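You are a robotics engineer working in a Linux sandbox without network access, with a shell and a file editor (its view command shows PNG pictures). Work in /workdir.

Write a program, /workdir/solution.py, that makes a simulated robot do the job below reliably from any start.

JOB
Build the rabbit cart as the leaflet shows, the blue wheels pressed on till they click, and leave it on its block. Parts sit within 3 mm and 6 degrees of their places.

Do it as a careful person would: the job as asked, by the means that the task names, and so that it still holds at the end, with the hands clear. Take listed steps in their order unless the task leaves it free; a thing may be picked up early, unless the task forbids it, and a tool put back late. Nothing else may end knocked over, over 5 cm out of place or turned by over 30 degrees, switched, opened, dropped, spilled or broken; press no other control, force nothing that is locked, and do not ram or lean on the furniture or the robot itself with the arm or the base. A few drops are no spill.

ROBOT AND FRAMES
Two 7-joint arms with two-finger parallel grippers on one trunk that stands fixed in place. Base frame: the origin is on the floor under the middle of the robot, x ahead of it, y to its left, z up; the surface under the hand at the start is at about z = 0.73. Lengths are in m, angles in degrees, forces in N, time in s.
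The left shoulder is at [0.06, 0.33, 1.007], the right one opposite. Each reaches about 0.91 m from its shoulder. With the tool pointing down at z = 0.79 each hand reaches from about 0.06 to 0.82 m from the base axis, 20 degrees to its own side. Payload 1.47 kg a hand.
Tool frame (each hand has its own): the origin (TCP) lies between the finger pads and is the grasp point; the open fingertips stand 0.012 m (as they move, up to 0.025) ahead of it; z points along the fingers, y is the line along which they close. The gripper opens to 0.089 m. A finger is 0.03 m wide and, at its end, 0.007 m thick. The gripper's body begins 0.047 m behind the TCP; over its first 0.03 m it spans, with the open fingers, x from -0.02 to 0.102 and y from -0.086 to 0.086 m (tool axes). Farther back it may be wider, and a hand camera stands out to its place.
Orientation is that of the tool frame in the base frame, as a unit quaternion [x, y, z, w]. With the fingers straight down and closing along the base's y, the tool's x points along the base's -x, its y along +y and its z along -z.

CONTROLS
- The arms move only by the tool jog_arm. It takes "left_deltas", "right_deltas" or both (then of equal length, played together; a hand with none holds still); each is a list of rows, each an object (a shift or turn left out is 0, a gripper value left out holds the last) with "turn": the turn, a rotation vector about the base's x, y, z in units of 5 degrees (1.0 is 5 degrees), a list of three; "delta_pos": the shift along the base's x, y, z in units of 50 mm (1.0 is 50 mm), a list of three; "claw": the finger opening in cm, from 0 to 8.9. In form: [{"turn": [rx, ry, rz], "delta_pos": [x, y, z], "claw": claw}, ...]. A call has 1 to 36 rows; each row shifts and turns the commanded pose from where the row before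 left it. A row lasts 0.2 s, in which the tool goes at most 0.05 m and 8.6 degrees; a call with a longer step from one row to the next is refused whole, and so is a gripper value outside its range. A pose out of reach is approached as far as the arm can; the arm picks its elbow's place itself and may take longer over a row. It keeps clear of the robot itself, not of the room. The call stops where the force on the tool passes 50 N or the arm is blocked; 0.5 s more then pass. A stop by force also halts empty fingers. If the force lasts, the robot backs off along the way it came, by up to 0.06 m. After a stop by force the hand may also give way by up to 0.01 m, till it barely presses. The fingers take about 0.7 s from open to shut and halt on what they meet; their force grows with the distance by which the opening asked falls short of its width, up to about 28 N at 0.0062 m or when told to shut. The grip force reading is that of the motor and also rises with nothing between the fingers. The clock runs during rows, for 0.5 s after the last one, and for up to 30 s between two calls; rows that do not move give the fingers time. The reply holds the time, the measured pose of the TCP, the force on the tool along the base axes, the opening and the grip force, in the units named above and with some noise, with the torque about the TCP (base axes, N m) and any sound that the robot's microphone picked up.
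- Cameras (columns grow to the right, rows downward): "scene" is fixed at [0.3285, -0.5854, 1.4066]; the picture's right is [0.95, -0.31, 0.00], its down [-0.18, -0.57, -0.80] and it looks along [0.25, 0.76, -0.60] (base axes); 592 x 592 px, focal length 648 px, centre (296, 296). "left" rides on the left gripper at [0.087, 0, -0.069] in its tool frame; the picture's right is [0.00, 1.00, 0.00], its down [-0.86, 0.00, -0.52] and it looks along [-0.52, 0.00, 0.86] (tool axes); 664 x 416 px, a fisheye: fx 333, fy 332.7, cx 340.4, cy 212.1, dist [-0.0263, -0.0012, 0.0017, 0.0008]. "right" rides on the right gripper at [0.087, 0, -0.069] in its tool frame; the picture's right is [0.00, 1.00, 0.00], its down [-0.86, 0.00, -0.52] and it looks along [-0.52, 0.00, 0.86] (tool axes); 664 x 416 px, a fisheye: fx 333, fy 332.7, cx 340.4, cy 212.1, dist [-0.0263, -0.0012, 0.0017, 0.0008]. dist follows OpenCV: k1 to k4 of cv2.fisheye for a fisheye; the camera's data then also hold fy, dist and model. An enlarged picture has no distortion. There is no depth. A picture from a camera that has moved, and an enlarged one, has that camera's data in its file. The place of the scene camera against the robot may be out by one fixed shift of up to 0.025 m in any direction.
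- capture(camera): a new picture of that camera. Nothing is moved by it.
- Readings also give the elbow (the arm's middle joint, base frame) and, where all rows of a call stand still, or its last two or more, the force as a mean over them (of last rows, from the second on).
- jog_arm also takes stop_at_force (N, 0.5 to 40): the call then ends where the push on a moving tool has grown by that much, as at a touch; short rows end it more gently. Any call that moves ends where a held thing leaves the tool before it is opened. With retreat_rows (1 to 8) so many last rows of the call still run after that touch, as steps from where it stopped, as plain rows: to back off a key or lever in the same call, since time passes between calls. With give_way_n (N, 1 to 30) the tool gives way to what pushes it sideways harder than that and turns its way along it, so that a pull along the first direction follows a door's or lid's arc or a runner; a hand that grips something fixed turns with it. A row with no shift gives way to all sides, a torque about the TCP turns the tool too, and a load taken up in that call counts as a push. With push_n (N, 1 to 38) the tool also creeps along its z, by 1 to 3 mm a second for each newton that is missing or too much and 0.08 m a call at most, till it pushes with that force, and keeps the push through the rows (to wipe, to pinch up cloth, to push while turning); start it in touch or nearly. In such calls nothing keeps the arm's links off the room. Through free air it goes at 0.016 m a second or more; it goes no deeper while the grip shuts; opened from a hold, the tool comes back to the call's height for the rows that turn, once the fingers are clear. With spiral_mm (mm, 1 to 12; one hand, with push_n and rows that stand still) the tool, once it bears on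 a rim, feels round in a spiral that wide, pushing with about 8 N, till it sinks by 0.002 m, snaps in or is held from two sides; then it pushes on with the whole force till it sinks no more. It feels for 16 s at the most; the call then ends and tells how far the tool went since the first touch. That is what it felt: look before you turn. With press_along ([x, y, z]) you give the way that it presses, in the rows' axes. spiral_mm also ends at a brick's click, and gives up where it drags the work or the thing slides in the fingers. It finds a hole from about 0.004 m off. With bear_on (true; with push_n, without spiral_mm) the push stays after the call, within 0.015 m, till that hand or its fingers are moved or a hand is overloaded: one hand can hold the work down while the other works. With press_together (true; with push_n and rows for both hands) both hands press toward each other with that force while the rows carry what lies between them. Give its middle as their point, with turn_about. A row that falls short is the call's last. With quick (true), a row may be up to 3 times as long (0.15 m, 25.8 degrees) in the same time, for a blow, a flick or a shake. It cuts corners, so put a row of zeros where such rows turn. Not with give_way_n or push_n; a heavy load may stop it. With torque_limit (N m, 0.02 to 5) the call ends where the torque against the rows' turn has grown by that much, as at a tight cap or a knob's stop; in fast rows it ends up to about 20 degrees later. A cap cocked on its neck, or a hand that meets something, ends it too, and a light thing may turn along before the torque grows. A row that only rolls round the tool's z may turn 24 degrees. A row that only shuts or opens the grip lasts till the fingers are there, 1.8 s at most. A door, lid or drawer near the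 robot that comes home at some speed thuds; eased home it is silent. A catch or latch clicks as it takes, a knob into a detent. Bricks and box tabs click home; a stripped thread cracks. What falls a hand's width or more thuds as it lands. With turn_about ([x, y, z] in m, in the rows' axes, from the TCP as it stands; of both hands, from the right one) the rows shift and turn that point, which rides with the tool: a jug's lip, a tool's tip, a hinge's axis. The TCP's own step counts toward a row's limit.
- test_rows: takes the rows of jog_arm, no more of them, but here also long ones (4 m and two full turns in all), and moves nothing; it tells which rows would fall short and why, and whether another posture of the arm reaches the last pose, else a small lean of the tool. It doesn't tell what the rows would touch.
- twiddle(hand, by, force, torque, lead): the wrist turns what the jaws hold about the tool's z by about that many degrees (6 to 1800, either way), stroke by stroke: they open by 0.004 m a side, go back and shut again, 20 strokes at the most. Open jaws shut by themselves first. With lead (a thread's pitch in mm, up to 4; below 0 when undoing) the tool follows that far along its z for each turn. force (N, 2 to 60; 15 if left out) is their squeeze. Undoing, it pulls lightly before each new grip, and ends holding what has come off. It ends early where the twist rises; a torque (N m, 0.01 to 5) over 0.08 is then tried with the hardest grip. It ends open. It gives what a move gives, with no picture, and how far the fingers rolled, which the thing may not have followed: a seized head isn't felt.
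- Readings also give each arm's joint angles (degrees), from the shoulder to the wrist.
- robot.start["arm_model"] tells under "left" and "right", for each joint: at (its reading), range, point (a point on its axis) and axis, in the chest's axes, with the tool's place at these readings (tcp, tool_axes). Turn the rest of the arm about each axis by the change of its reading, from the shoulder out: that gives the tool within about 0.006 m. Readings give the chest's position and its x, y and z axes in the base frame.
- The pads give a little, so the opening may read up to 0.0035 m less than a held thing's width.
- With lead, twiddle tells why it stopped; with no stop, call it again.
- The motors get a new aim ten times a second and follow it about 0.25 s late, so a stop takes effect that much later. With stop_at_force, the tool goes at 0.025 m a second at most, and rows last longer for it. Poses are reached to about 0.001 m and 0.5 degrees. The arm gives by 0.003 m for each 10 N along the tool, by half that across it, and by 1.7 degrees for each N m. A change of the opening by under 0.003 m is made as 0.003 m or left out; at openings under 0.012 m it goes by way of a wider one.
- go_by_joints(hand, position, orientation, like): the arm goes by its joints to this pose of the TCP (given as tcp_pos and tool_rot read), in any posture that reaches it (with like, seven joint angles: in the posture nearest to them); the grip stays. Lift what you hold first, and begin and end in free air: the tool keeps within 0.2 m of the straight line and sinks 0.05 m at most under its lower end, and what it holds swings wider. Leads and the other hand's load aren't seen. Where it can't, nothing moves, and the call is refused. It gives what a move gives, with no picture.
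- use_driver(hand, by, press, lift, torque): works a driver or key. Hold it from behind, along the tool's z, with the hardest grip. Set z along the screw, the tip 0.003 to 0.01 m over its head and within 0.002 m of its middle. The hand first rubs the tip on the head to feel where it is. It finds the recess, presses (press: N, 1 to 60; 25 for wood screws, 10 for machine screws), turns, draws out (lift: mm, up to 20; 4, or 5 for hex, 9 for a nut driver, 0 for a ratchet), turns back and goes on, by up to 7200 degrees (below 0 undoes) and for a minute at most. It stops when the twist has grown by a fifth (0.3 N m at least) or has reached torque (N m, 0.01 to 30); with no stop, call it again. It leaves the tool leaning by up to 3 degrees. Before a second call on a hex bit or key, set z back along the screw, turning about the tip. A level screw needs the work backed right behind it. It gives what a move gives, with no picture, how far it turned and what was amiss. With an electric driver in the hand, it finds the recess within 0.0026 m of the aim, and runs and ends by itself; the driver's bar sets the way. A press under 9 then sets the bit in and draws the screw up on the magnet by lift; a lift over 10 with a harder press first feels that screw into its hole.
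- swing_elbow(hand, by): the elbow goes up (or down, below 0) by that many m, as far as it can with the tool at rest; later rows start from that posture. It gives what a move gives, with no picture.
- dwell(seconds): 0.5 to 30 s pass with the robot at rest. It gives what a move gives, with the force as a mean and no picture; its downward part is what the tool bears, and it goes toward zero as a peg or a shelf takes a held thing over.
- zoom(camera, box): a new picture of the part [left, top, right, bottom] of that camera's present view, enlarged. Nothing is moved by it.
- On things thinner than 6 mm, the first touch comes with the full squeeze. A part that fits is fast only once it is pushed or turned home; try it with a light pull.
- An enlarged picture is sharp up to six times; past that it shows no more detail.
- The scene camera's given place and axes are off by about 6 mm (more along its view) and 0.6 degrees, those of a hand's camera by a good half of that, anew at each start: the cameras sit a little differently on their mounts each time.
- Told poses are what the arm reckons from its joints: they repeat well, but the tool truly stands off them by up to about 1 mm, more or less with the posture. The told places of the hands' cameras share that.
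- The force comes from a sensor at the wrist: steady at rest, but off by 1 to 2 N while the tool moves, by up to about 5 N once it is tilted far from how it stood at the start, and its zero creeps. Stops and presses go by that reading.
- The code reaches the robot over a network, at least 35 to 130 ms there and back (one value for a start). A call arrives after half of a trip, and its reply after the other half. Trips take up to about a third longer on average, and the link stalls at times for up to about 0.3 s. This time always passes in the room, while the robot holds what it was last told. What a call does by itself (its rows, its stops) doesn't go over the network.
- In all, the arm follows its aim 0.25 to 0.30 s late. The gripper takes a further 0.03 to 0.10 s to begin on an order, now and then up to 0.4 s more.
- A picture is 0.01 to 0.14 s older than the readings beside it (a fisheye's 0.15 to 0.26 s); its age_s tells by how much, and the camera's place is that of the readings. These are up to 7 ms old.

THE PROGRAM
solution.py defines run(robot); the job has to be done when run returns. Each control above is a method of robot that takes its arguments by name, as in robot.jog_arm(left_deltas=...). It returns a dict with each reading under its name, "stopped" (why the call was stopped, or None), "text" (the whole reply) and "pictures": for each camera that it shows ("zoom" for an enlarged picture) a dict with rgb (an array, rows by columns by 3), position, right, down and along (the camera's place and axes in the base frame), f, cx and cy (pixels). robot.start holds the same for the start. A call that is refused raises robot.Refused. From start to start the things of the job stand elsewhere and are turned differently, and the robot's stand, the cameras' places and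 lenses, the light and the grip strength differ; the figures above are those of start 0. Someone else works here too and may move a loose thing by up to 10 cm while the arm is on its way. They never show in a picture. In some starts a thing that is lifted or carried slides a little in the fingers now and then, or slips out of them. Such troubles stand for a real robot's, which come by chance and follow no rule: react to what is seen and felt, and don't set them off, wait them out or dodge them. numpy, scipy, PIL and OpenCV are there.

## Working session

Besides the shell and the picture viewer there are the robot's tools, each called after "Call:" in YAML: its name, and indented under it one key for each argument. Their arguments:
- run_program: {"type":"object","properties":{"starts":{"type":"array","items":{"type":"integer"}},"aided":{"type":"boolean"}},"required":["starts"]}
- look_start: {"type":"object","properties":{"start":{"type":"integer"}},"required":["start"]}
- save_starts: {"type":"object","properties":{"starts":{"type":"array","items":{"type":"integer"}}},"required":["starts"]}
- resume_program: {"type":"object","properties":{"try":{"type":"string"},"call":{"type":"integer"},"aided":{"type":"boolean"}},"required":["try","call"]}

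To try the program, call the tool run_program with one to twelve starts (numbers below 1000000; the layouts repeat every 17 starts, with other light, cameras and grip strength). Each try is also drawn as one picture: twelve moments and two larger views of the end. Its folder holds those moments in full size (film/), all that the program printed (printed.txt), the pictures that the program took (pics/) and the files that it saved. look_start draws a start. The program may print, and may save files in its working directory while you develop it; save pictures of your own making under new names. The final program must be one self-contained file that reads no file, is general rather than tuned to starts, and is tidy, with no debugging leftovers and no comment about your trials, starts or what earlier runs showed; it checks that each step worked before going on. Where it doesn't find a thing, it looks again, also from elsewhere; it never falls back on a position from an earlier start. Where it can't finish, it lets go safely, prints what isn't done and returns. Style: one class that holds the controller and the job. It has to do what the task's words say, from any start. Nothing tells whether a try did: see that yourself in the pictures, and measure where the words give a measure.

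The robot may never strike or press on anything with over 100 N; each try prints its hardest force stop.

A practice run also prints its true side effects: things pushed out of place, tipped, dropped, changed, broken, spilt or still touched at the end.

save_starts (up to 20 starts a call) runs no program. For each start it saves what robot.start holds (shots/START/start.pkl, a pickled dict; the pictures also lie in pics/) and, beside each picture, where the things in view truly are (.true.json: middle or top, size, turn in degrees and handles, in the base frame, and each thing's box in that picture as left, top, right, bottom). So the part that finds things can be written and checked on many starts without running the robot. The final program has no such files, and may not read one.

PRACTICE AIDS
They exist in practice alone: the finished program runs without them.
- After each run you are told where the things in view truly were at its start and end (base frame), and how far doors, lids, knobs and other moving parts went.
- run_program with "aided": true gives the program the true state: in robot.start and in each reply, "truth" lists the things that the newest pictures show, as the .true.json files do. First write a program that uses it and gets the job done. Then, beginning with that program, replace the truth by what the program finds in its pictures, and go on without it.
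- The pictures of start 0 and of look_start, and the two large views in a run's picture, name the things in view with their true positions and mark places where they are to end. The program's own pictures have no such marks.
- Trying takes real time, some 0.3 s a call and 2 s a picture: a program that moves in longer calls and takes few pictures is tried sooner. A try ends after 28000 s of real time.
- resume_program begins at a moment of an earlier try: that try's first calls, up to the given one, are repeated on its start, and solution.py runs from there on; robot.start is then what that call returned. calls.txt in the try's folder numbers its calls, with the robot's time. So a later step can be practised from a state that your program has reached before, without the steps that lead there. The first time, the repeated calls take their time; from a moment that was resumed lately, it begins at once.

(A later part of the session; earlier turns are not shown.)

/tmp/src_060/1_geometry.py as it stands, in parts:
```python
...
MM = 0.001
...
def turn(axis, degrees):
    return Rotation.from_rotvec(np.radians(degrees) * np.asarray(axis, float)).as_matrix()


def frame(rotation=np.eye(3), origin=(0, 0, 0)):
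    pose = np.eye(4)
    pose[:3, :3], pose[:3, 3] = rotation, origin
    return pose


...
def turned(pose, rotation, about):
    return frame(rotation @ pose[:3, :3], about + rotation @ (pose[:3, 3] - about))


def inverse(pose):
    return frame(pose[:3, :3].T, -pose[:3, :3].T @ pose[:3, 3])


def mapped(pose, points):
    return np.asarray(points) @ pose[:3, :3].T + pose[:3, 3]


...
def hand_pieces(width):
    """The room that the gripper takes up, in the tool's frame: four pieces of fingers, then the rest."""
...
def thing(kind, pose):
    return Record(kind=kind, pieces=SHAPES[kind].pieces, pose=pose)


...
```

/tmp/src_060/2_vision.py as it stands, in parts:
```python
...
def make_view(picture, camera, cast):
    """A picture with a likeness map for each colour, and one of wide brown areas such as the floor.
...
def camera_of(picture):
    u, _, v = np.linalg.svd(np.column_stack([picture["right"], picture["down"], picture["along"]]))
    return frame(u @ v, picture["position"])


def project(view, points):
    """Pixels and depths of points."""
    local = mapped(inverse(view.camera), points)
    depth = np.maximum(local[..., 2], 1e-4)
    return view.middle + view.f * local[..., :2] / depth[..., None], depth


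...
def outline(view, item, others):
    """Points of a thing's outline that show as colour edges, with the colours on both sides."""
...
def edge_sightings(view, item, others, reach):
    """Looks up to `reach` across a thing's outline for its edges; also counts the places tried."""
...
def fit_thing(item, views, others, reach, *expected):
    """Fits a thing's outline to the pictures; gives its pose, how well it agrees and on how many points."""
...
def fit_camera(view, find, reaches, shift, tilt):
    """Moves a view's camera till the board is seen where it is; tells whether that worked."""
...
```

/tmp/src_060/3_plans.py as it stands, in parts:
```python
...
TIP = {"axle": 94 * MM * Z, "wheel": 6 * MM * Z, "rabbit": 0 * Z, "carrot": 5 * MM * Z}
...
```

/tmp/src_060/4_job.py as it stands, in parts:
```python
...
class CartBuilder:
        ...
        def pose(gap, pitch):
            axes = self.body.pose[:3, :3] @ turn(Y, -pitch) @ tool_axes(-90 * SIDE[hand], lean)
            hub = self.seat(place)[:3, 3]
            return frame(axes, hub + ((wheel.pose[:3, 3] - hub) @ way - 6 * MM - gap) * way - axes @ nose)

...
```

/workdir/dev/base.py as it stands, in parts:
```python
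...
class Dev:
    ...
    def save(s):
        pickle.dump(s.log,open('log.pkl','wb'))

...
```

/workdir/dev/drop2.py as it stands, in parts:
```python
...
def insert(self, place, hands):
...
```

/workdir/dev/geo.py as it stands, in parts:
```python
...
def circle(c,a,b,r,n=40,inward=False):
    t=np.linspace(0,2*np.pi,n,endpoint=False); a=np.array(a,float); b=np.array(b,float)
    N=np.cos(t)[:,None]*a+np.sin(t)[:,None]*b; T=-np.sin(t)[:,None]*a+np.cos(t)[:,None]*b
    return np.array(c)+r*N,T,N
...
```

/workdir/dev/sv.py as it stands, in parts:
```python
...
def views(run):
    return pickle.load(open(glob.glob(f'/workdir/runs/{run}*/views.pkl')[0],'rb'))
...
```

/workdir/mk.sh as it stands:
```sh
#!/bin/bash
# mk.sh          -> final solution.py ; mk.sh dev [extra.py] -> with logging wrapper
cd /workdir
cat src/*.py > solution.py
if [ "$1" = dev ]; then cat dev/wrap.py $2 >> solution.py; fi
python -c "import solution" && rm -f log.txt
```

```bash
cd /workdir; grep -n -E "=feel|line_up|watch_entry|insert" runs/063_start213/log.txt | cut -c1-190 | sed -n 1,40p; cat > solution.py <<'E'
import numpy as np
def run(robot):
    def show(t, r): print(t, r["clock"], r["left_tcp_pos"], r["left_force"], r["left_wrist_torque"], (r["stopped"] or "")[:150])
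    r = robot.dwell(seconds=0.5); show("rest", r)
    p0 = np.array(r["left_tcp_pos"])
    for k in range(3):
        r = robot.jog_arm(left_deltas=[{"delta_pos": [0, -0.06, 0]}] * 4 + [{}, {}], stop_at_force=3); show("push", r)
        r = robot.dwell(seconds=0.5); show("rest", r)
        back = (p0 - r["left_tcp_pos"])[1]
        r = robot.jog_arm(left_deltas=[{"delta_pos": [0, back / 0.05 / 3, 0]}] * 3 + [{}, {}]); show("back", r)
    for k in range(10):
        r = robot.jog_arm(left_deltas=[{"delta_pos": [0, -0.03, 0]}, {}, {}, {}]); show("step", r)
        if abs(r["left_force"][1]) > 8: break
E
```

```text
64:  88.5   =feel True e [ 0.8  0.1 -0.6] [ 0.1  0.1 -0.2] F [0.3 0.  0.1]  0.0s
67:  92.2  insert the rear axle ['left']
69: 101.3    =feel True e [-0.1  0.1  0.3] [-0.3 -0.1 -0.1] F [ 0.2 -0.1  0. ]  0.0s
74: 101.3   =watch_entry {'gap': 103.23, 'miss': 14.53, 'angle': 0.13} grip [ 9.2 -0.6 17.6] [43.8 -0.3 36.9] body [45.2  0.1  0.1] z[-0.   0.2 57.3] x[57.3  0.   0. ] 0.5s
75: 104.0    =feel True e [-0.  -0.4  0.8] [-0.1  0.2  0.1] F [-0.1 -0.2  0. ]  0.0s
80: 105.2    =watch_entry {'gap': 91.69, 'miss': 1.35, 'angle': 0.39} grip [ 8.9 -0.1 17.5] [43.5 -0.  37.3] body [45.2  0.2  0.1] z[-0.   0.1 57.3] x[57.3  0.   0. ] 0.4s
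81: 107.0    =feel True e [0.  0.5 0.3] [-0.1 -0.1 -0.2] F [ 0.2 -0.1 -0.1]  0.0s
86: 107.0    =watch_entry {'gap': 92.86, 'miss': 0.44, 'angle': 0.09} grip [ 9.  -0.1 17.5] [43.4 -0.2 37.4] body [45.2  0.1  0.1] z[-0.   0.2 57.3] x[57.3  0.   0. ] 0.3s
87: 107.0   =line_up 92 {'gap': 92.86, 'miss': 0.44, 'angle': 0.09} 0.7s
88: 109.3   =feel True e [ 0.1 -0.2 -0.2] [ 0.2 -0.  -0.1] F [ 0.2  0.  -0.5]  0.0s
92: 109.3   =watch_entry {'gap': 80.25, 'miss': 0.54, 'angle': 0.82} grip [ 8.8 -0.3 17.9] [43.8 -0.4 37. ] body [45.3  0.1  0.4] z[-0.4  0.2 57.3] x[57.3 -0.7  0.4] 0.5s
93: 109.3   =line_up 80 {'gap': 80.25, 'miss': 0.54, 'angle': 0.82} 0.0s
94: 113.9   =feel True e [-0.2  0.  -0.2] [0. 0. 0.] F [ 0.2 -0.1 -0.3]  0.0s
98: 113.9   =watch_entry {'gap': 22.14, 'miss': 0.49, 'angle': 0.46} grip [ 8.6 -0.  18.2] [43.7 -0.3 37. ] body [43.9 -0.1  0. ] z[-0.2 -0.  57.3] x[57.3 -0.3  0.2] 0.4s
99: 115.7    =feel True e [-0.1  0.5 -0.2] [-0.   0.1  0.3] F [ 0.2 -0.2 -0.3]  0.0s
104: 115.7    =watch_entry {'gap': 22.28, 'miss': 0.59, 'angle': 0.47} grip [ 8.9 -0.1 18.3] [43.8 -0.1 37. ] body [45.3  0.1  0.1] z[-0.4 -0.  57.3] x[57.3  0.6  0.4] 0.5s
105: 115.7   =line_up 22 {'gap': 22.28, 'miss': 0.59, 'angle': 0.47} 0.5s
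106: 118.4   =feel True e [-0.4 -0.5 -0.1] [-0.1  0.1 -0. ] F [ 0.2 -0.1 -0.3]  0.0s
110: 118.4   =watch_entry {'gap': 3.31, 'miss': 0.26, 'angle': 0.43} grip [ 8.4 -0.1 17.9] [43.8 -0.1 36.9] body [45.4 -0.2  0.2] z[-0.4  0.  57.3] x[57.3  0.   0.4] 0.6s
122: 130.2    =feel True e [ 0.   0.3 -0. ] [0.1 0.3 0.1] F [ 0.1 -0.1  0.2]  0.0s
126: 135.2   =feel True e [ 0.4  0.1 -0.7] [ 0.3 -0.  -0.3] F [0.1 0.  0. ]  0.0s
129: 140.7  insert the front axle ['left']
131: 146.8    =feel True e [ 0.5  0.6 -0.7] [-0.1 -0.1  0. ] F [ 0.1 -0.1 -0.1]  0.0s
136: 146.8   =watch_entry {'gap': 103.89, 'miss': 13.82, 'angle': 0.33} grip [10.3  0.  18.1] [44.3 -0.1 36.3] body [45.3 -0.2  0.2] z[-0.   0.2 57.3] x[57.3  0.   0. ] 0.4s
137: 149.5    =feel True e [-0.2 -0.6 -0.1] [ 0.3 -0.1 -0.2] F [-0.   0.1 -0.2]  0.0s
142: 149.5    =watch_entry {'gap': 91.12, 'miss': 1.18, 'angle': 0.45} grip [10.3 -0.  18. ] [44.3 -0.1 36.4] body [45.3 -0.2  0.4] z[ 0.   0.3 57.3] x[57.3 -0.1 -0. ] 0.3s
143: 151.2    =feel True e [-0.1 -0.2  0.2] [0.1 0.3 0.4] F [-0.1 -0.  -0.3]  0.0s
148: 152.4    =watch_entry {'gap': 92.53, 'miss': 0.42, 'angle': 0.42} grip [10.4 -0.3 18. ] [44.3 -0.1 36.3] body [45.3 -0.2  0.5] z[ 0.   0.3 57.3] x[57.3 -0.  -0. ] 0.4s
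149: 152.4   =line_up 92 {'gap': 92.53, 'miss': 0.42, 'angle': 0.42} 0.8s
150: 154.9   =feel True e [-0.3  0.5  0.2] [0. 0. 0.] F [-0.   0.2 -0.2]  0.0s
154: 154.9   =watch_entry {'gap': 80.58, 'miss': 0.74, 'angle': 0.48} grip [10.3 -0.5 18.6] [44.3 -0.1 36.4] body [45.3 -0.2  0.5] z[ 0.1  0.3 57.3] x[57.3 -0.1 -0.1] 0.3s
155: 154.9   =line_up 80 {'gap': 80.58, 'miss': 0.74, 'angle': 0.48} 0.0s
156: 159.4   =feel True e [ 0.8 -0.2 -0.1] [0. 0. 0.] F [-0.1  0.1 -0.2]  0.0s
160: 159.4   =watch_entry {'gap': 22.07, 'miss': 0.6, 'angle': 0.38} grip [ 9.8 -0.1 18.3] [44.2 -0.2 36.4] body [45.5 -0.2  0. ] z[ 0.  -0.  57.3] x[57.3  0.1 -0. ] 0.5s
161: 161.3    =feel True e [-0.2 -0.1 -0.7] [-0.2  0.  -0. ] F [-0.1  0.1 -0.4]  0.0s
166: 161.3    =watch_entry {'gap': 21.9, 'miss': 0.61, 'angle': 0.48} grip [10.1 -0.2 18.5] [44.2 -0.1 36.5] body [45.4 -0.2  0. ] z[ 0.1  0.  57.3] x[57.3 -0.  -0.1] 0.5s
167: 161.3   =line_up 22 {'gap': 21.9, 'miss': 0.61, 'angle': 0.48} 0.5s
168: 164.0   =feel True e [0.2 0.1 0.1] [0. 0. 0.] F [ 0.2  0.1 -0.4]  0.0s
172: 164.0   =watch_entry {'gap': 3.31, 'miss': 0.1, 'angle': 0.39} grip [ 9.9 -0.3 18.2] [44.1 -0.  36.6] body [45.1 -0.2  0.1] z[ 0.3  0.  57.3] x[57.3 -0.1 -0.3] 0.5s
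183: 176.4    =feel True e [ 0.3  0.9 -0.1] [-0.4  0.1  0.1] F [0. 0. 0.]  0.0s
```

Call:
resume_program:
  try: "062_start213"
  call: 83

```text
start 213: the program ran to its end; ended at 170 s after 18 calls; force stops 0; side effects: cart axle is still touched; picture: runs/064_start213/film.png
truly, at the start (base frame, m): red wheel axle middle [0.41, 0.205, 0.775], turned 90.0 degrees; wooden carrot middle [0.5, -0.24, 0.787], turned -90.0 degrees; red wheel axle middle [0.41, 0.06, 0.775], turned 90.0 degrees; wooden carrot middle [0.575, -0.24, 0.787], turned -90.0 degrees; rabbit driver middle [0.411, -0.195, 0.796], turned -90.0 degrees; blue wheel middle [0.41, -0.061, 0.775], turned -64.0 degrees; blue wheel middle [0.41, -0.126, 0.775], turned -64.0 degrees; cart body middle [0.56, 0.0, 0.798], turned -90.0 degrees; cart board middle [0.515, 0.0, 0.757], turned -90.0 degrees
truly, at the end (base frame, m): red wheel axle middle [0.516, 0.087, 0.779], turned 91.0 degrees; wooden carrot middle [0.5, -0.24, 0.787], turned -90.0 degrees; red wheel axle middle [0.605, 0.006, 0.781], turned -89.0 degrees; wooden carrot middle [0.575, -0.24, 0.787], turned -90.0 degrees; rabbit driver middle [0.411, -0.195, 0.796], turned -90.0 degrees; blue wheel middle [0.41, -0.061, 0.775], turned -64.0 degrees; blue wheel middle [0.41, -0.126, 0.775], turned -64.0 degrees; cart body middle [0.561, 0.0, 0.798], turned -89.0 degrees; cart board middle [0.515, 0.0, 0.757], turned -90.0 degrees; cart leaflet middle [0.845, -0.081, 0.863], turned -102.0 degrees
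rest 145.5 [0.5149, 0.156, 0.7902] [-0.1, 0.0, -0.2] [0.0, -0.01, -0.01] 
push 147.0 [0.5151, 0.1494, 0.7901] [0.0, 0.8, -0.1] [-0.03, 0.0, -0.01] stopped in row 4 (left hand): the force on the tool changed by as much as was asked; the commanded pose now lies on the row's line, as far along as th
rest 148.1 [0.5151, 0.1494, 0.7901] [0.1, 0.7, -0.4] [-0.03, 0.0, 0.0] 
back 149.8 [0.5151, 0.1551, 0.7899] [0.0, -0.1, -0.4] [-0.01, 0.0, 0.0] 
push 151.3 [0.5155, 0.1492, 0.7897] [-0.4, 0.9, -0.2] [-0.04, -0.02, -0.01] stopped in row 4 (left hand): the force on the tool changed by as much as was asked; the commanded pose now lies on the row's line, as far along as th
rest 152.4 [0.5155, 0.1492, 0.7898] [0.0, 0.7, -0.4] [-0.01, 0.0, -0.01] 
back 154.1 [0.5154, 0.1564, 0.7897] [-0.1, -0.1, -0.3] [0.01, -0.01, 0.0] 
push 155.5 [0.515, 0.1491, 0.7897] [0.0, 0.5, -0.1] [-0.02, 0.0, 0.0] stopped in row 4 (left hand): the force on the tool changed by as much as was asked; the commanded pose now lies on the row's line, as far along as th
rest 156.6 [0.515, 0.1491, 0.7897] [0.1, 0.5, -0.3] [-0.01, 0.01, -0.01] 
back 158.3 [0.5154, 0.1556, 0.7904] [-0.2, 0.0, -0.4] [0.0, -0.02, 0.01] 
step 159.8 [0.5154, 0.1542, 0.7902] [-0.1, 0.0, -0.3] [0.0, -0.01, 0.01] 
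step 161.2 [0.5151, 0.1528, 0.7903] [0.0, 0.2, -0.2] [-0.02, -0.01, 0.0] 
step 162.7 [0.5148, 0.1513, 0.7903] [-0.1, 0.0, -0.3] [-0.01, 0.0, 0.01] 
step 164.2 [0.5148, 0.1499, 0.7901] [0.0, 0.1, -0.3] [-0.01, 0.0, -0.01] 
step 165.7 [0.5148, 0.149, 0.7904] [0.6, 2.3, -0.2] [0.03, 0.01, 0.03] 
step 167.1 [0.5153, 0.1489, 0.7905] [-1.0, 5.8, 0.2] [0.04, 0.0, -0.09] 
step 168.6 [0.5154, 0.149, 0.7906] [-1.0, 6.9, 0.2] [0.05, -0.01, -0.08] 
step 170.1 [0.5155, 0.1489, 0.7907] [-1.3, 10.5, 0.5] [0.07, 0.01, -0.13]
```

```bash
cd /workdir; ./mk.sh; cat runs/062_start213/pics/100_zoom.json; echo; cat > dev/t213.py <<'E'
import sys,json; sys.path.insert(0,'/workdir')
from solution import *
from PIL import Image
np.set_printoptions(precision=2,suppress=True,linewidth=200)
def load(n,run='062_start213'):
    d=json.load(open(f'runs/{run}/pics/{n}_zoom.json')); d['rgb']=np.array(Image.open(f'runs/{run}/pics/{n}_zoom.png').convert('RGB'))
    v=make_view(d, frame(origin=(-0.515,0,-0.75))@camera_of(d), np.zeros(2))
    v=make_view(d, v.camera, v.cast)
    told=v.camera
    ok=fit_camera(v,grid_sightings,[7*MM,5*MM,3*MM,2*MM,MM],4*MM,0.4)
    return v,ok,told
fix=[thing('board',np.eye(4))]
for n in ('096','100','104','106','111'):
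    v,ok,told=load(n)
    body=thing('body',frame(origin=(0.045,0,0)))
    p,a,t=fit_thing(body,[v],fix,3*MM,1.5*MM,3); body.pose=p
    print(n,ok,(v.camera-told)[:3,3]*1000,'body',p[:3,3]*1000,round(a,2))
    y0,z0=(149,45) if n=='096' else (137,31)
    for pitch in (-3,-1.5,0,1.5,3):
        ax=thing('axle',frame(turn(X,90+pitch),np.array([0,y0,z0])*MM))
        for reach in (2,6):
            q=ax
            for _ in range(1):
                p,a,t=fit_thing(q,[v],fix+[body],reach*MM,reach*MM/2,reach); q=thing('axle',p)
            print('   ',pitch,reach,'wheel',p[:3,3]*1000,'tip',mapped(p,TIP['axle'])*1000,'pitch %.1f'%np.degrees(p[2,2]),'agree %.2f/%d'%(a,t))
E
python dev/t213.py
```

```text
{"position": [0.5149, 0.1321, 0.8995], "right": [-1.0, 0.0012, -0.0026], "down": [0.0016, 0.9897, -0.1433], "along": [0.0024, -0.1433, -0.9897], "f": 366.0, "cx": 329.2, "cy": 341.3, "age_s": 0.192}
096 True [-0.78 -1.64 -1.04] body [45.38 -0.24  0.16] 0.71
    -3 2 wheel [  0.68 146.86  44.21] tip [ 0.53 52.86 44.71] pitch 0.3 agree 0.89/286
    -3 6 wheel [  0.69 146.86  43.88] tip [ 0.53 52.87 44.36] pitch 0.3 agree 0.88/285
    -1.5 2 wheel [  0.68 146.88  44.13] tip [ 0.53 52.88 44.6 ] pitch 0.3 agree 0.89/285
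    -1.5 6 wheel [  0.69 146.87  43.87] tip [ 0.53 52.87 44.35] pitch 0.3 agree 0.88/285
    0 2 wheel [  0.69 146.89  44.02] tip [ 0.53 52.89 44.41] pitch 0.2 agree 0.89/285
    0 6 wheel [  0.68 146.87  43.85] tip [ 0.53 52.87 44.33] pitch 0.3 agree 0.88/285
    1.5 2 wheel [  0.68 148.02  44.53] tip [ 0.58 54.14 39.76] pitch -2.9 agree 0.99/270
    1.5 6 wheel [  0.69 148.    44.38] tip [ 0.57 54.12 39.7 ] pitch -2.9 agree 0.99/270
    3 2 wheel [  0.68 148.02  44.5 ] tip [ 0.58 54.14 39.7 ] pitch -2.9 agree 0.99/270
    3 6 wheel [  0.69 148.    44.38] tip [ 0.57 54.12 39.7 ] pitch -2.9 agree 0.99/270
100 True [-0.65 -1.62 -1.06] body [45.31 -0.21  0.27] 0.71
    -3 2 wheel [  0.36 136.4   30.6 ] tip [ 0.26 42.4  31.08] pitch 0.3 agree 0.88/280
    -3 6 wheel [  0.38 136.42  30.23] tip [ 0.26 42.42 30.71] pitch 0.3 agree 0.87/279
    -1.5 2 wheel [  0.37 136.4   30.56] tip [ 0.26 42.4  31.02] pitch 0.3 agree 0.88/279
    -1.5 6 wheel [  0.38 136.42  30.22] tip [ 0.26 42.42 30.69] pitch 0.3 agree 0.87/279
    0 2 wheel [  0.38 136.42  30.44] tip [ 0.26 42.42 30.83] pitch 0.2 agree 0.88/279
    0 6 wheel [  0.38 136.42  30.21] tip [ 0.26 42.42 30.68] pitch 0.3 agree 0.87/279
    1.5 2 wheel [  0.37 137.54  30.78] tip [ 0.3  43.66 26.11] pitch -2.8 agree 0.97/264
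    1.5 6 wheel [  0.38 137.54  30.7 ] tip [ 0.29 43.66 26.04] pitch -2.8 agree 0.97/264
    3 2 wheel [  0.37 137.54  30.74] tip [ 0.29 43.66 26.07] pitch -2.8 agree 0.97/264
    3 6 wheel [  0.38 137.54  30.71] tip [ 0.29 43.66 26.04] pitch -2.8 agree 0.97/264
104 True [-0.68 -1.67 -0.86] body [45.79  0.13  0.17] 0.69
    -3 2 wheel [  0.33 136.62  30.41] tip [ 0.2  42.62 30.73] pitch 0.2 agree 0.88/279
    -3 6 wheel [  0.34 136.66  30.03] tip [ 0.2  42.66 30.29] pitch 0.2 agree 0.89/279
    -1.5 2 wheel [  0.33 136.64  30.34] tip [ 0.2  42.64 30.57] pitch 0.1 agree 0.89/279
    -1.5 6 wheel [  0.34 136.66  29.99] tip [ 0.19 42.66 30.26] pitch 0.2 agree 0.89/279
    0 2 wheel [  0.34 136.65  30.24] tip [ 0.19 42.65 30.43] pitch 0.1 agree 0.89/279
    0 6 wheel [  0.34 136.66  29.98] tip [ 0.19 42.66 30.24] pitch 0.2 agree 0.89/279
    1.5 2 wheel [  0.33 137.71  30.61] tip [ 0.23 43.83 26.01] pitch -2.8 agree 0.96/264
    1.5 6 wheel [  0.33 137.72  30.51] tip [ 0.23 43.83 25.93] pitch -2.8 agree 0.96/264
    3 2 wheel [  0.33 137.72  30.57] tip [ 0.23 43.83 25.96] pitch -2.8 agree 0.96/264
    3 6 wheel [  0.33 137.72  30.51] tip [ 0.23 43.83 25.93] pitch -2.8 agree 0.96/264
106 True [-0.66 -1.69 -0.83] body [45.79  0.09  0.12] 0.7
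    -3 2 wheel [ -0.79 136.82  31.87] tip [ 0.67 42.83 32.36] pitch 0.3 agree 0.90/280
    -3 6 wheel [ -0.79 136.81  31.98] tip [ 0.67 42.83 32.39] pitch 0.2 agree 0.90/280
    -1.5 2 wheel [ -0.79 136.83  31.77] tip [ 0.67 42.84 32.25] pitch 0.3 agree 0.90/280
    -1.5 6 wheel [ -0.79 136.82  31.97] tip [ 0.67 42.83 32.38] pitch 0.2 agree 0.90/280
    0 2 wheel [ -0.79 136.84  31.66] tip [ 0.67 42.85 32.14] pitch 0.3 agree 0.90/280
    0 6 wheel [ -0.79 136.82  31.93] tip [ 0.67 42.83 32.34] pitch 0.3 agree 0.90/280
    1.5 2 wheel [ -0.82 137.86  32.2 ] tip [ 0.7  43.97 27.92] pitch -2.6 agree 0.98/266
    1.5 6 wheel [ -0.83 137.9   32.41] tip [ 0.7  44.02 27.94] pitch -2.7 agree 0.98/266
    3 2 wheel [ -0.82 137.87  32.17] tip [ 0.7  43.98 27.87] pitch -2.6 agree 0.98/266
    3 6 wheel [ -0.83 137.9   32.41] tip [ 0.7  44.02 27.93] pitch -2.7 agree 0.98/266
111 True [-0.56 -1.55 -0.86] body [45.73  0.04  0.09] 0.71
    -3 2 wheel [ -0.86 136.42  31.75] tip [ 0.63 42.43 32.2 ] pitch 0.3 agree 0.92/280
    -3 6 wheel [ -0.87 136.41  31.83] tip [ 0.63 42.43 32.18] pitch 0.2 agree 0.92/280
    -1.5 2 wheel [ -0.86 136.42  31.66] tip [ 0.63 42.44 32.1 ] pitch 0.3 agree 0.92/280
    -1.5 6 wheel [ -0.87 136.41  31.82] tip [ 0.64 42.43 32.17] pitch 0.2 agree 0.92/280
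    0 2 wheel [ -0.86 136.43  31.6 ] tip [ 0.63 42.44 32.05] pitch 0.3 agree 0.92/279
    0 6 wheel [ -0.87 136.42  31.81] tip [ 0.64 42.43 32.16] pitch 0.2 agree 0.92/280
    1.5 2 wheel [ -0.88 137.41  32.15] tip [ 0.65 43.52 27.9 ] pitch -2.6 agree 0.95/265
    1.5 6 wheel [ -0.89 137.44  32.32] tip [ 0.65 43.55 27.94] pitch -2.7 agree 0.95/265
    3 2 wheel [ -0.87 137.41  32.12] tip [ 0.65 43.52 27.86] pitch -2.6 agree 0.96/265
    3 6 wheel [ -0.89 137.44  32.32] tip [ 0.65 43.55 27.94] pitch -2.7 agree 0.95/265
```

```bash
cd /workdir; ls -d runs/05[3-9]* runs/060* | wc -l; ls runs/058_start182; nproc; cat > dev/bimodal.py <<'E'
import sys,pickle,glob; sys.path.insert(0,'/workdir')
from solution import *
from multiprocessing import Pool
np.set_printoptions(precision=1,suppress=True,linewidth=200)
def view_of(d):
    v=make_view(dict(rgb=cv2.imdecode(d['jpg'],1),f=d['f'],cx=d['middle'][0]+.5,cy=d['middle'][1]+.5),d['camera'],d['cast'])
    v.hands=[Record(pieces=hand_pieces(round(w)),pose=t) for w,t in d['hands']]; return v
def one(r):
    out=[]
    try: V=pickle.load(open(r+'/views.pkl','rb'))
    except Exception: return out
    for k,d in enumerate(V):
        w,tool=d['hands'][0]
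        if d['hand']!='left' or not 46<w<54: continue
        T=[thing(*t) for t in d['things']]
        ax=[t for t in T if t.kind=='axle' and np.linalg.norm(t.pose[:3,3]-tool[:3,3])<0.035]
        if not ax: continue
        ax=ax[0]; v=view_of(d); others=[t for t in T if t is not ax]; axes=tool[:3,:3]; res=[]
        for a in (0,-3,3):
            st=thing('axle',turned(ax.pose,turn(axes[:,1],a),ax.pose[:3,3]))
            p,ag,n=fit_thing(st,[v],others,2*MM,np.array((1,.15,1))*MM,np.array((.2,1,.2))*2,axes)
            res.append((ag,n,mapped(p,TIP['axle'])[2]*1000))
        out.append((r[5:],k,ax.pose[1,3]*1000,res))
    return out
if __name__=='__main__':
    runs=[r for p in sys.argv[1:] for r in sorted(glob.glob('runs/%s*'%p))]
    with Pool(4) as P: R=[x for o in P.map(one,runs) for x in o]
    pickle.dump(R,open('/tmp/bimodal.pkl','wb')); print(len(R))
    for r,k,y,res in R:
        b=max(res); 
        if b[0]-res[0][0]>0.015 and abs(b[2]-res[0][2])>0.6: print(r,k,'y%.0f'%y,' | '.join('%.2f/%d z%.1f'%x for x in res))
E
OMP_NUM_THREADS=1 OPENBLAS_NUM_THREADS=1 timeout 560 python dev/bimodal.py 056 057 058 059 060 063
```

```text
78
calls.txt
film
film.png
log.txt
pics
printed.txt
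solution.py
states.pkl
views.pkl
2
622
056_start162 13 y66 0.92/132 z30.2 | 0.95/130 z29.1 | 0.98/138 z32.5
056_start162 14 y67 0.93/130 z31.2 | 0.95/129 z29.9 | 0.98/137 z33.4
056_start162 15 y48 0.72/102 z31.8 | 0.75/100 z30.4 | 0.77/101 z33.1
056_start162 20 y125 0.92/239 z31.2 | 0.95/237 z30.6 | 0.96/247 z33.5
056_start162 21 y67 0.88/129 z30.9 | 0.88/129 z29.6 | 0.95/130 z32.5
056_start162 22 y48 0.72/100 z30.9 | 0.73/98 z29.6 | 0.76/99 z32.3
056_start164 11 y125 0.96/247 z31.5 | 0.98/263 z29.7 | 0.97/247 z32.3
056_start164 13 y47 0.81/111 z30.7 | 0.84/129 z29.3 | 0.80/110 z31.9
056_start164 19 y126 0.97/247 z31.7 | 0.98/248 z31.2 | 0.98/257 z32.8
056_start164 20 y68 0.93/138 z31.3 | 0.90/137 z30.4 | 0.97/145 z33.0
056_start164 21 y66 0.96/139 z30.8 | 0.99/137 z30.0 | 0.98/147 z32.2
056_start165 21 y48 0.81/95 z30.9 | 0.85/110 z29.9 | 0.75/95 z32.3
056_start166 20 y48 0.86/97 z31.6 | 0.85/97 z29.8 | 0.92/104 z32.2
056_start167 22 y48 0.92/106 z29.6 | 0.71/99 z30.0 | 0.98/107 z31.6
056_start168 11 y125 0.91/252 z30.1 | 0.94/250 z29.3 | 0.92/261 z32.1
056_start168 14 y48 0.77/111 z30.7 | 0.85/111 z29.2 | 0.76/111 z32.2
056_start168 21 y48 0.73/109 z31.4 | 0.75/109 z30.4 | 0.72/108 z32.8
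056_start169 13 y48 0.69/102 z31.0 | 0.73/101 z29.7 | 0.76/103 z32.1
056_start169 20 y49 0.74/104 z31.1 | 0.76/103 z30.2 | 0.74/105 z32.8
056_start170 20 y48 0.80/122 z30.8 | 0.81/113 z29.6 | 0.79/122 z31.1
056_start171 11 y125 0.90/229 z31.6 | 0.91/240 z27.6 | 0.92/230 z33.0
056_start171 13 y48 0.86/93 z31.7 | 0.86/92 z30.3 | 0.89/95 z33.8
057_start173 11 y125 0.94/255 z31.4 | 0.95/253 z30.6 | 0.97/264 z32.5
057_start173 12 y68 0.95/148 z30.8 | 0.95/147 z29.6 | 0.97/155 z31.9
057_start173 20 y48 0.79/112 z31.2 | 0.82/110 z30.3 | 0.82/112 z32.3
057_start174 20 y48 0.81/103 z31.2 | 0.80/98 z29.4 | 0.90/104 z33.6
057_start175 11 y126 0.90/241 z30.7 | 0.92/239 z30.0 | 0.94/254 z33.6
057_start175 12 y68 0.88/135 z30.4 | 0.87/134 z29.3 | 0.95/147 z33.5
057_start175 13 y47 0.76/109 z30.3 | 0.76/101 z29.1 | 0.78/110 z32.5
057_start175 18 y126 0.89/250 z30.9 | 0.90/250 z30.0 | 0.92/251 z31.8
057_start175 19 y67 0.94/142 z31.3 | 0.93/141 z30.3 | 0.97/150 z33.4
057_start176 20 y126 0.94/243 z32.2 | 0.96/240 z30.5 | 0.93/250 z32.7
057_start177 20 y48 0.81/110 z30.8 | 0.83/103 z30.0 | 0.80/104 z32.5
057_start178 21 y68 0.92/132 z30.2 | 0.90/131 z29.1 | 0.96/136 z31.8
057_start178 22 y48 0.84/99 z30.5 | 0.81/99 z28.8 | 0.88/99 z33.2
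057_start178 28 y125 0.92/241 z31.4 | 0.93/240 z30.6 | 0.96/251 z33.6
057_start178 29 y66 0.89/132 z30.6 | 0.91/131 z29.3 | 0.93/138 z33.4
057_start179 14 y67 0.92/141 z30.7 | 0.96/141 z30.2 | 0.96/142 z31.8
057_start179 15 y67 0.95/144 z33.6 | 0.97/144 z32.8 | 0.96/144 z33.7
057_start180 19 y126 0.93/250 z29.8 | 0.95/249 z29.3 | 0.95/261 z33.3
057_start180 20 y126 0.93/249 z30.9 | 0.93/249 z30.2 | 0.97/262 z34.4
057_start180 22 y48 0.74/104 z31.1 | 0.75/103 z30.2 | 0.77/103 z32.3
057_start181 18 y125 0.94/252 z31.3 | 0.94/251 z30.5 | 0.97/262 z33.2
057_start181 21 y48 0.75/110 z30.8 | 0.78/110 z29.5 | 0.76/110 z32.6
058_start182 18 y126 0.89/255 z29.2 | 0.94/253 z29.9 | 0.98/244 z31.6
058_start182 19 y125 0.90/255 z31.0 | 0.94/253 z30.5 | 0.96/245 z33.3
058_start182 20 y125 0.94/254 z32.4 | 0.97/252 z31.2 | 0.93/244 z34.7
058_start182 21 y68 0.90/142 z32.5 | 0.94/142 z31.3 | 0.93/142 z32.6
058_start183 10 y137 0.93/254 z31.3 | 0.92/253 z31.3 | 0.95/264 z33.6
058_start183 11 y125 0.89/232 z31.4 | 0.91/233 z30.8 | 0.91/243 z34.0
058_start183 13 y47 0.76/96 z31.2 | 0.71/96 z29.9 | 0.79/98 z32.7
058_start183 18 y124 0.89/229 z32.0 | 0.89/227 z31.1 | 0.94/239 z35.8
058_start183 19 y69 0.91/127 z31.5 | 0.90/127 z30.3 | 0.93/135 z35.4
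058_start183 20 y47 0.71/95 z31.7 | 0.73/93 z30.3 | 0.73/94 z33.2
058_start184 19 y136 0.98/261 z31.6 | 0.95/268 z29.7 | 0.99/270 z31.0
058_start184 21 y125 0.93/240 z32.3 | 0.96/242 z31.1 | 0.92/240 z33.0
058_start185 10 y137 0.95/269 z30.4 | 0.95/268 z30.4 | 0.96/280 z32.8
058_start185 11 y126 0.90/242 z30.0 | 0.92/239 z29.1 | 0.94/254 z32.6
058_start185 12 y124 0.91/242 z31.6 | 0.90/241 z30.7 | 0.95/253 z33.9
058_start185 13 y68 0.90/143 z31.0 | 0.89/142 z29.9 | 0.97/153 z33.8
058_start185 14 y48 0.81/108 z31.1 | 0.91/108 z29.6 | 0.81/108 z32.2
058_start185 19 y126 0.95/241 z30.7 | 0.93/240 z29.9 | 0.97/251 z33.0
058_start185 20 y125 0.96/250 z31.6 | 0.96/250 z31.0 | 0.98/259 z34.2
058_start185 21 y67 0.87/140 z30.9 | 0.88/138 z29.9 | 0.93/149 z34.0
058_start185 22 y48 0.72/107 z30.9 | 0.75/104 z29.9 | 0.74/107 z32.1
058_start186 21 y124 0.94/245 z30.9 | 0.96/243 z30.1 | 0.95/257 z33.9
058_start186 23 y48 0.91/107 z30.8 | 0.93/105 z29.5 | 0.90/106 z32.1
058_start187 11 y126 0.90/233 z30.4 | 0.92/231 z29.7 | 0.89/235 z31.5
058_start187 13 y66 0.87/126 z30.9 | 0.86/127 z29.9 | 0.90/127 z32.6
058_start187 20 y126 0.88/236 z31.1 | 0.91/249 z26.9 | 0.88/237 z32.2
058_start187 21 y67 0.83/129 z30.7 | 0.87/129 z29.8 | 0.86/130 z31.9
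058_start188 14 y48 0.83/105 z31.5 | 0.84/106 z30.3 | 0.88/116 z32.8
058_start189 22 y69 0.92/124 z30.1 | 0.98/124 z28.7 | 0.86/132 z34.7
058_start189 23 y67 0.87/123 z30.6 | 0.98/121 z29.3 | 0.87/124 z32.0
058_start189 24 y68 0.89/127 z31.6 | 0.96/124 z30.1 | 0.88/128 z33.0
058_start189 25 y67 0.88/123 z32.6 | 0.98/121 z31.2 | 0.87/124 z33.9
058_start189 26 y68 0.96/124 z33.6 | 0.98/125 z32.0 | 0.90/127 z35.4
058_start189 27 y67 0.91/123 z34.4 | 0.98/121 z32.7 | 0.89/123 z35.9
058_start189 28 y59 0.83/108 z34.7 | 0.88/109 z32.9 | 0.82/109 z36.4
058_start189 30 y68 0.89/123 z36.4 | 0.95/123 z35.0 | 0.88/125 z38.0
058_start189 32 y68 0.91/124 z40.4 | 1.00/124 z39.3 | 0.87/134 z45.6
058_start189 34 y68 0.93/127 z45.1 | 0.99/126 z43.4 | 0.86/135 z50.2
058_start189 35 y64 0.90/115 z44.4 | 0.97/115 z42.8 | 0.90/124 z50.1
058_start189 36 y68 0.93/124 z44.5 | 0.98/124 z43.2 | 0.86/133 z49.7
058_start189 37 y67 0.89/120 z43.7 | 0.98/120 z42.2 | 0.87/130 z49.4
058_start189 38 y70 0.91/128 z43.9 | 0.98/128 z42.7 | 0.88/130 z45.7
058_start189 39 y68 0.91/124 z45.4 | 0.98/123 z44.4 | 0.89/132 z51.2
058_start189 40 y66 0.93/122 z47.0 | 0.99/123 z45.4 | 0.93/125 z48.7
058_start189 41 y66 0.93/123 z47.8 | 0.98/122 z46.3 | 0.93/125 z49.3
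058_start189 42 y67 0.94/124 z48.9 | 0.96/124 z47.8 | 0.92/125 z50.4
058_start189 43 y67 0.94/125 z50.4 | 0.96/124 z49.2 | 0.92/126 z51.9
058_start190 13 y48 0.79/100 z30.1 | 0.80/99 z28.9 | 0.82/100 z31.3
058_start190 20 y48 0.69/108 z30.7 | 0.72/108 z29.6 | 0.72/109 z31.9
058_start191 12 y125 0.90/238 z30.9 | 0.94/236 z29.8 | 0.88/249 z34.2
058_start191 14 y48 0.87/99 z30.1 | 0.86/96 z28.7 | 0.91/105 z31.7
058_start191 19 y126 0.93/239 z31.9 | 0.95/238 z30.8 | 0.89/251 z35.8
059_start111 18 y126 0.94/245 z31.8 | 0.95/248 z30.7 | 0.96/251 z32.9
059_start126 23 y66 0.89/140 z30.8 | 0.89/139 z30.2 | 0.94/141 z31.6
059_start129 15 y125 0.91/229 z32.9 | 0.94/228 z30.2 | 0.91/230 z33.2
059_start138 13 y48 0.97/31 z30.9 | 1.00/30 z28.1 | 1.00/30 z33.4
059_start138 18 y125 0.88/266 z29.7 | 0.91/264 z27.8 | 0.90/266 z30.1
059_start138 21 y67 0.90/142 z30.2 | 0.96/142 z28.4 | 0.89/142 z30.5
059_start138 23 y67 0.92/144 z31.8 | 0.95/145 z30.3 | 0.92/144 z32.1
059_start176 18 y125 0.94/241 z31.5 | 0.97/240 z29.9 | 0.90/251 z33.2
059_start176 19 y125 0.93/240 z31.7 | 0.96/237 z30.4 | 0.92/248 z33.3
059_start179 25 y68 0.98/136 z32.7 | 0.98/135 z31.2 | 0.99/143 z31.9
059_start189 20 y67 0.90/126 z30.7 | 0.99/124 z29.4 | 0.91/128 z32.0
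059_start189 21 y68 0.89/129 z31.2 | 0.95/129 z29.7 | 0.87/130 z32.3
060_start192 15 y48 0.81/102 z31.5 | 0.80/102 z30.2 | 0.86/104 z33.1
060_start192 22 y49 0.84/103 z31.5 | 0.78/102 z30.4 | 0.94/105 z34.1
060_start193 14 y48 0.97/32 z30.3 | 1.00/31 z27.7 | 1.00/31 z33.2
060_start193 22 y47 0.77/100 z31.2 | 0.94/98 z30.1 | 0.92/101 z33.0
060_start194 13 y68 0.87/125 z30.4 | 0.87/126 z29.1 | 0.89/127 z32.4
060_start194 22 y48 0.81/93 z30.5 | 0.75/92 z29.3 | 0.90/96 z33.3
060_start195 11 y126 0.89/240 z31.1 | 0.88/239 z30.2 | 0.94/250 z32.8
060_start195 20 y125 0.91/248 z31.2 | 0.90/247 z30.4 | 0.95/259 z33.0
060_start195 21 y68 0.90/134 z31.1 | 0.87/134 z29.8 | 0.97/143 z32.8
060_start196 11 y126 0.96/226 z31.4 | 0.98/223 z30.4 | 0.95/231 z32.6
060_start196 13 y68 0.93/120 z30.6 | 0.95/119 z28.9 | 0.87/122 z32.7
060_start196 14 y67 0.88/119 z31.5 | 0.88/121 z30.1 | 0.93/127 z32.6
060_start196 15 y48 0.84/93 z30.9 | 0.84/91 z29.3 | 0.93/97 z31.6
060_start196 21 y125 0.97/223 z31.7 | 0.99/220 z30.5 | 0.96/230 z32.7
060_start197 11 y125 0.91/241 z32.0 | 0.92/240 z31.1 | 0.93/250 z33.6
060_start197 13 y68 0.89/131 z30.4 | 0.89/130 z29.2 | 0.94/140 z32.4
060_start197 14 y68 0.89/133 z30.8 | 0.95/131 z29.9 | 0.94/142 z33.1
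060_start197 19 y137 0.93/259 z30.8 | 0.93/259 z30.7 | 0.96/267 z31.7
060_start197 20 y126 0.90/240 z30.6 | 0.92/240 z30.0 | 0.93/250 z32.0
060_start197 21 y124 0.91/238 z31.9 | 0.91/237 z30.9 | 0.96/246 z32.8
060_start197 22 y67 0.92/132 z31.6 | 0.89/131 z30.1 | 0.94/142 z32.9
060_start197 23 y47 0.75/99 z32.1 | 0.77/98 z30.7 | 0.73/99 z33.3
060_start198 14 y48 0.82/105 z31.2 | 0.80/107 z29.8 | 0.84/105 z33.0
060_start198 20 y126 0.95/248 z32.2 | 0.98/246 z30.8 | 0.89/250 z33.8
060_start198 21 y125 0.96/241 z31.8 | 0.98/238 z30.7 | 0.90/251 z34.4
060_start198 23 y67 0.95/139 z30.6 | 0.97/139 z29.0 | 0.94/140 z31.9
060_start198 25 y47 0.89/105 z32.5 | 0.89/105 z31.1 | 0.91/106 z33.7
060_start199 13 y68 0.89/131 z30.8 | 0.91/129 z29.2 | 0.89/132 z31.9
060_start199 14 y48 0.67/98 z31.0 | 0.65/98 z29.6 | 0.88/106 z32.3
060_start199 20 y68 0.95/132 z30.9 | 0.99/131 z29.9 | 0.91/142 z35.4
060_start200 16 y48 0.77/106 z32.7 | 0.76/106 z31.2 | 0.91/107 z35.0
060_start200 22 y67 0.90/133 z30.8 | 0.92/131 z29.8 | 0.91/143 z34.9
060_start200 23 y48 0.80/107 z31.1 | 0.81/107 z30.4 | 0.82/107 z32.5
060_start201 12 y67 0.89/128 z30.1 | 0.94/128 z29.2 | 0.96/136 z32.4
060_start201 13 y67 0.92/130 z31.2 | 0.94/129 z30.3 | 0.94/136 z33.4
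060_start201 20 y125 0.96/238 z31.8 | 0.96/236 z31.0 | 0.98/244 z33.9
060_start201 22 y48 0.75/97 z32.4 | 0.78/98 z30.9 | 0.80/98 z34.2
063_start213 10 y137 0.97/279 z29.7 | 0.95/279 z30.1 | 1.00/279 z30.3
063_start213 11 y138 0.96/280 z31.0 | 1.00/271 z32.0 | 0.99/272 z32.3
```

```bash
cd /workdir; cat > dev/t213b.py <<'E'
exec(open('/workdir/dev/t213.py').read().split("for n in ('096'")[0])
ims=[]
for n,y0,z0 in (('096',147,44),('100',136.4,30.5)):
  v,ok,told=load(n)
  body=thing('body',frame(origin=(0.0453,-0.0002,0.0002)))
  for pitch in (0,3):
    ax=thing('axle',frame(turn(X,90+pitch),np.array([0,y0,z0])*MM))
    ax.pose,a,t=fit_thing(ax,[v],fix+[body],2*MM,MM,2)
    pts,outw,inner,outer=outline(v,ax,fix+[body])
    px=project(v,pts)[0]
    seen,_=edge_sightings(v,ax,fix+[body],6*MM)
    e=(seen[:,:3]*seen[:,3:6]).sum(1)-seen[:,6]
    tip=project(v,mapped(ax.pose,TIP['axle']))[0]
    loc=mapped(inverse(ax.pose),seen[:,:3])*1000
    print(n,pitch,a,t,'tip pts',(mapped(inverse(ax.pose),pts)[:,2]>0.091).sum(),'found',np.c_[loc[loc[:,2]>91],e[loc[:,2]>91]*1000].round(1).tolist())
    K=4; x0,y0_=int(tip[0])-90,int(tip[1])-50
    im=cv2.resize(np.uint8(v.rgb[y0_:y0_+370,x0:x0+180]),None,fx=3,fy=3,interpolation=cv2.INTER_CUBIC)
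    for p in px: cv2.circle(im,tuple(((p-(x0,y0_)+.5)*3).astype(int).tolist()),2,(0,255,255),-1)
    for p,ee in zip(project(v,seen[:,:3])[0],e): 
        if abs(ee)>0.5*MM: cv2.circle(im,tuple(((p-(x0,y0_)+.5)*3).astype(int).tolist()),4,(255,0,255),1)
    ims.append(im)
Image.fromarray(np.hstack(ims)).save('/tmp/o213.png')
E
python dev/t213b.py
```

```text
096 0 0.8736842105263158 285 tip pts 12 found [[3.9, 0.0, 91.0, 2.2], [3.9, 0.8, 91.6, 2.6], [3.3, 2.2, 91.7, 2.8], [2.6, 1.7, 92.9, 4.2], [1.9, 1.3, 94.2, 4.4], [1.0, 2.1, 94.2, 3.9], [-0.0, 2.3, 94.2, -0.4], [-1.1, 2.0, 94.2, -1.7], [-2.6, 1.8, 92.8, 4.1], [-3.3, 2.1, 91.6, 2.8]]
096 3 0.9925925925925926 270 tip pts 12 found [[3.9, 0.0, 91.5, -0.1], [3.7, 1.5, 91.6, 0.0], [3.0, 2.0, 92.2, -0.0], [2.3, 1.5, 93.5, -0.1], [1.5, 1.8, 94.2, -0.1], [0.5, 2.3, 94.2, 0.1], [-0.6, 2.2, 94.2, 0.1], [-1.6, 1.7, 94.2, -0.0], [-2.3, 1.6, 93.4, -0.1], [-3.0, 2.0, 92.0, -0.1], [-3.7, 1.3, 91.6, 0.0], [-3.9, 0.0, 91.4, -0.1]]
100 0 0.9659090909090909 264 tip pts 12 found [[4.0, 0.0, 91.1, -0.1], [3.8, 1.0, 91.6, 0.0], [3.2, 2.1, 91.8, 0.0], [2.4, 1.6, 93.2, -0.1], [1.7, 1.6, 94.2, 0.0], [0.7, 2.2, 94.2, 0.1], [-0.4, 2.3, 94.2, 0.2], [-1.5, 1.8, 94.2, 0.1], [-2.3, 1.5, 93.5, -0.1], [-3.0, 2.0, 92.1, -0.0], [-3.7, 1.3, 91.6, 0.0], [-4.0, 0.0, 91.3, -0.1]]
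100 3 0.9659090909090909 264 tip pts 12 found [[4.0, 0.0, 91.1, -0.1], [3.8, 1.0, 91.6, -0.0], [3.1, 2.1, 91.9, -0.0], [2.4, 1.6, 93.3, -0.1], [1.6, 1.6, 94.2, -0.0], [0.6, 2.2, 94.2, 0.1], [-0.5, 2.2, 94.2, 0.1], [-1.5, 1.7, 94.2, 0.0], [-2.3, 1.5, 93.4, -0.1], [-3.1, 2.0, 92.0, -0.1], [-3.7, 1.2, 91.6, -0.0], [-4.0, 0.0, 91.3, -0.1]]
```

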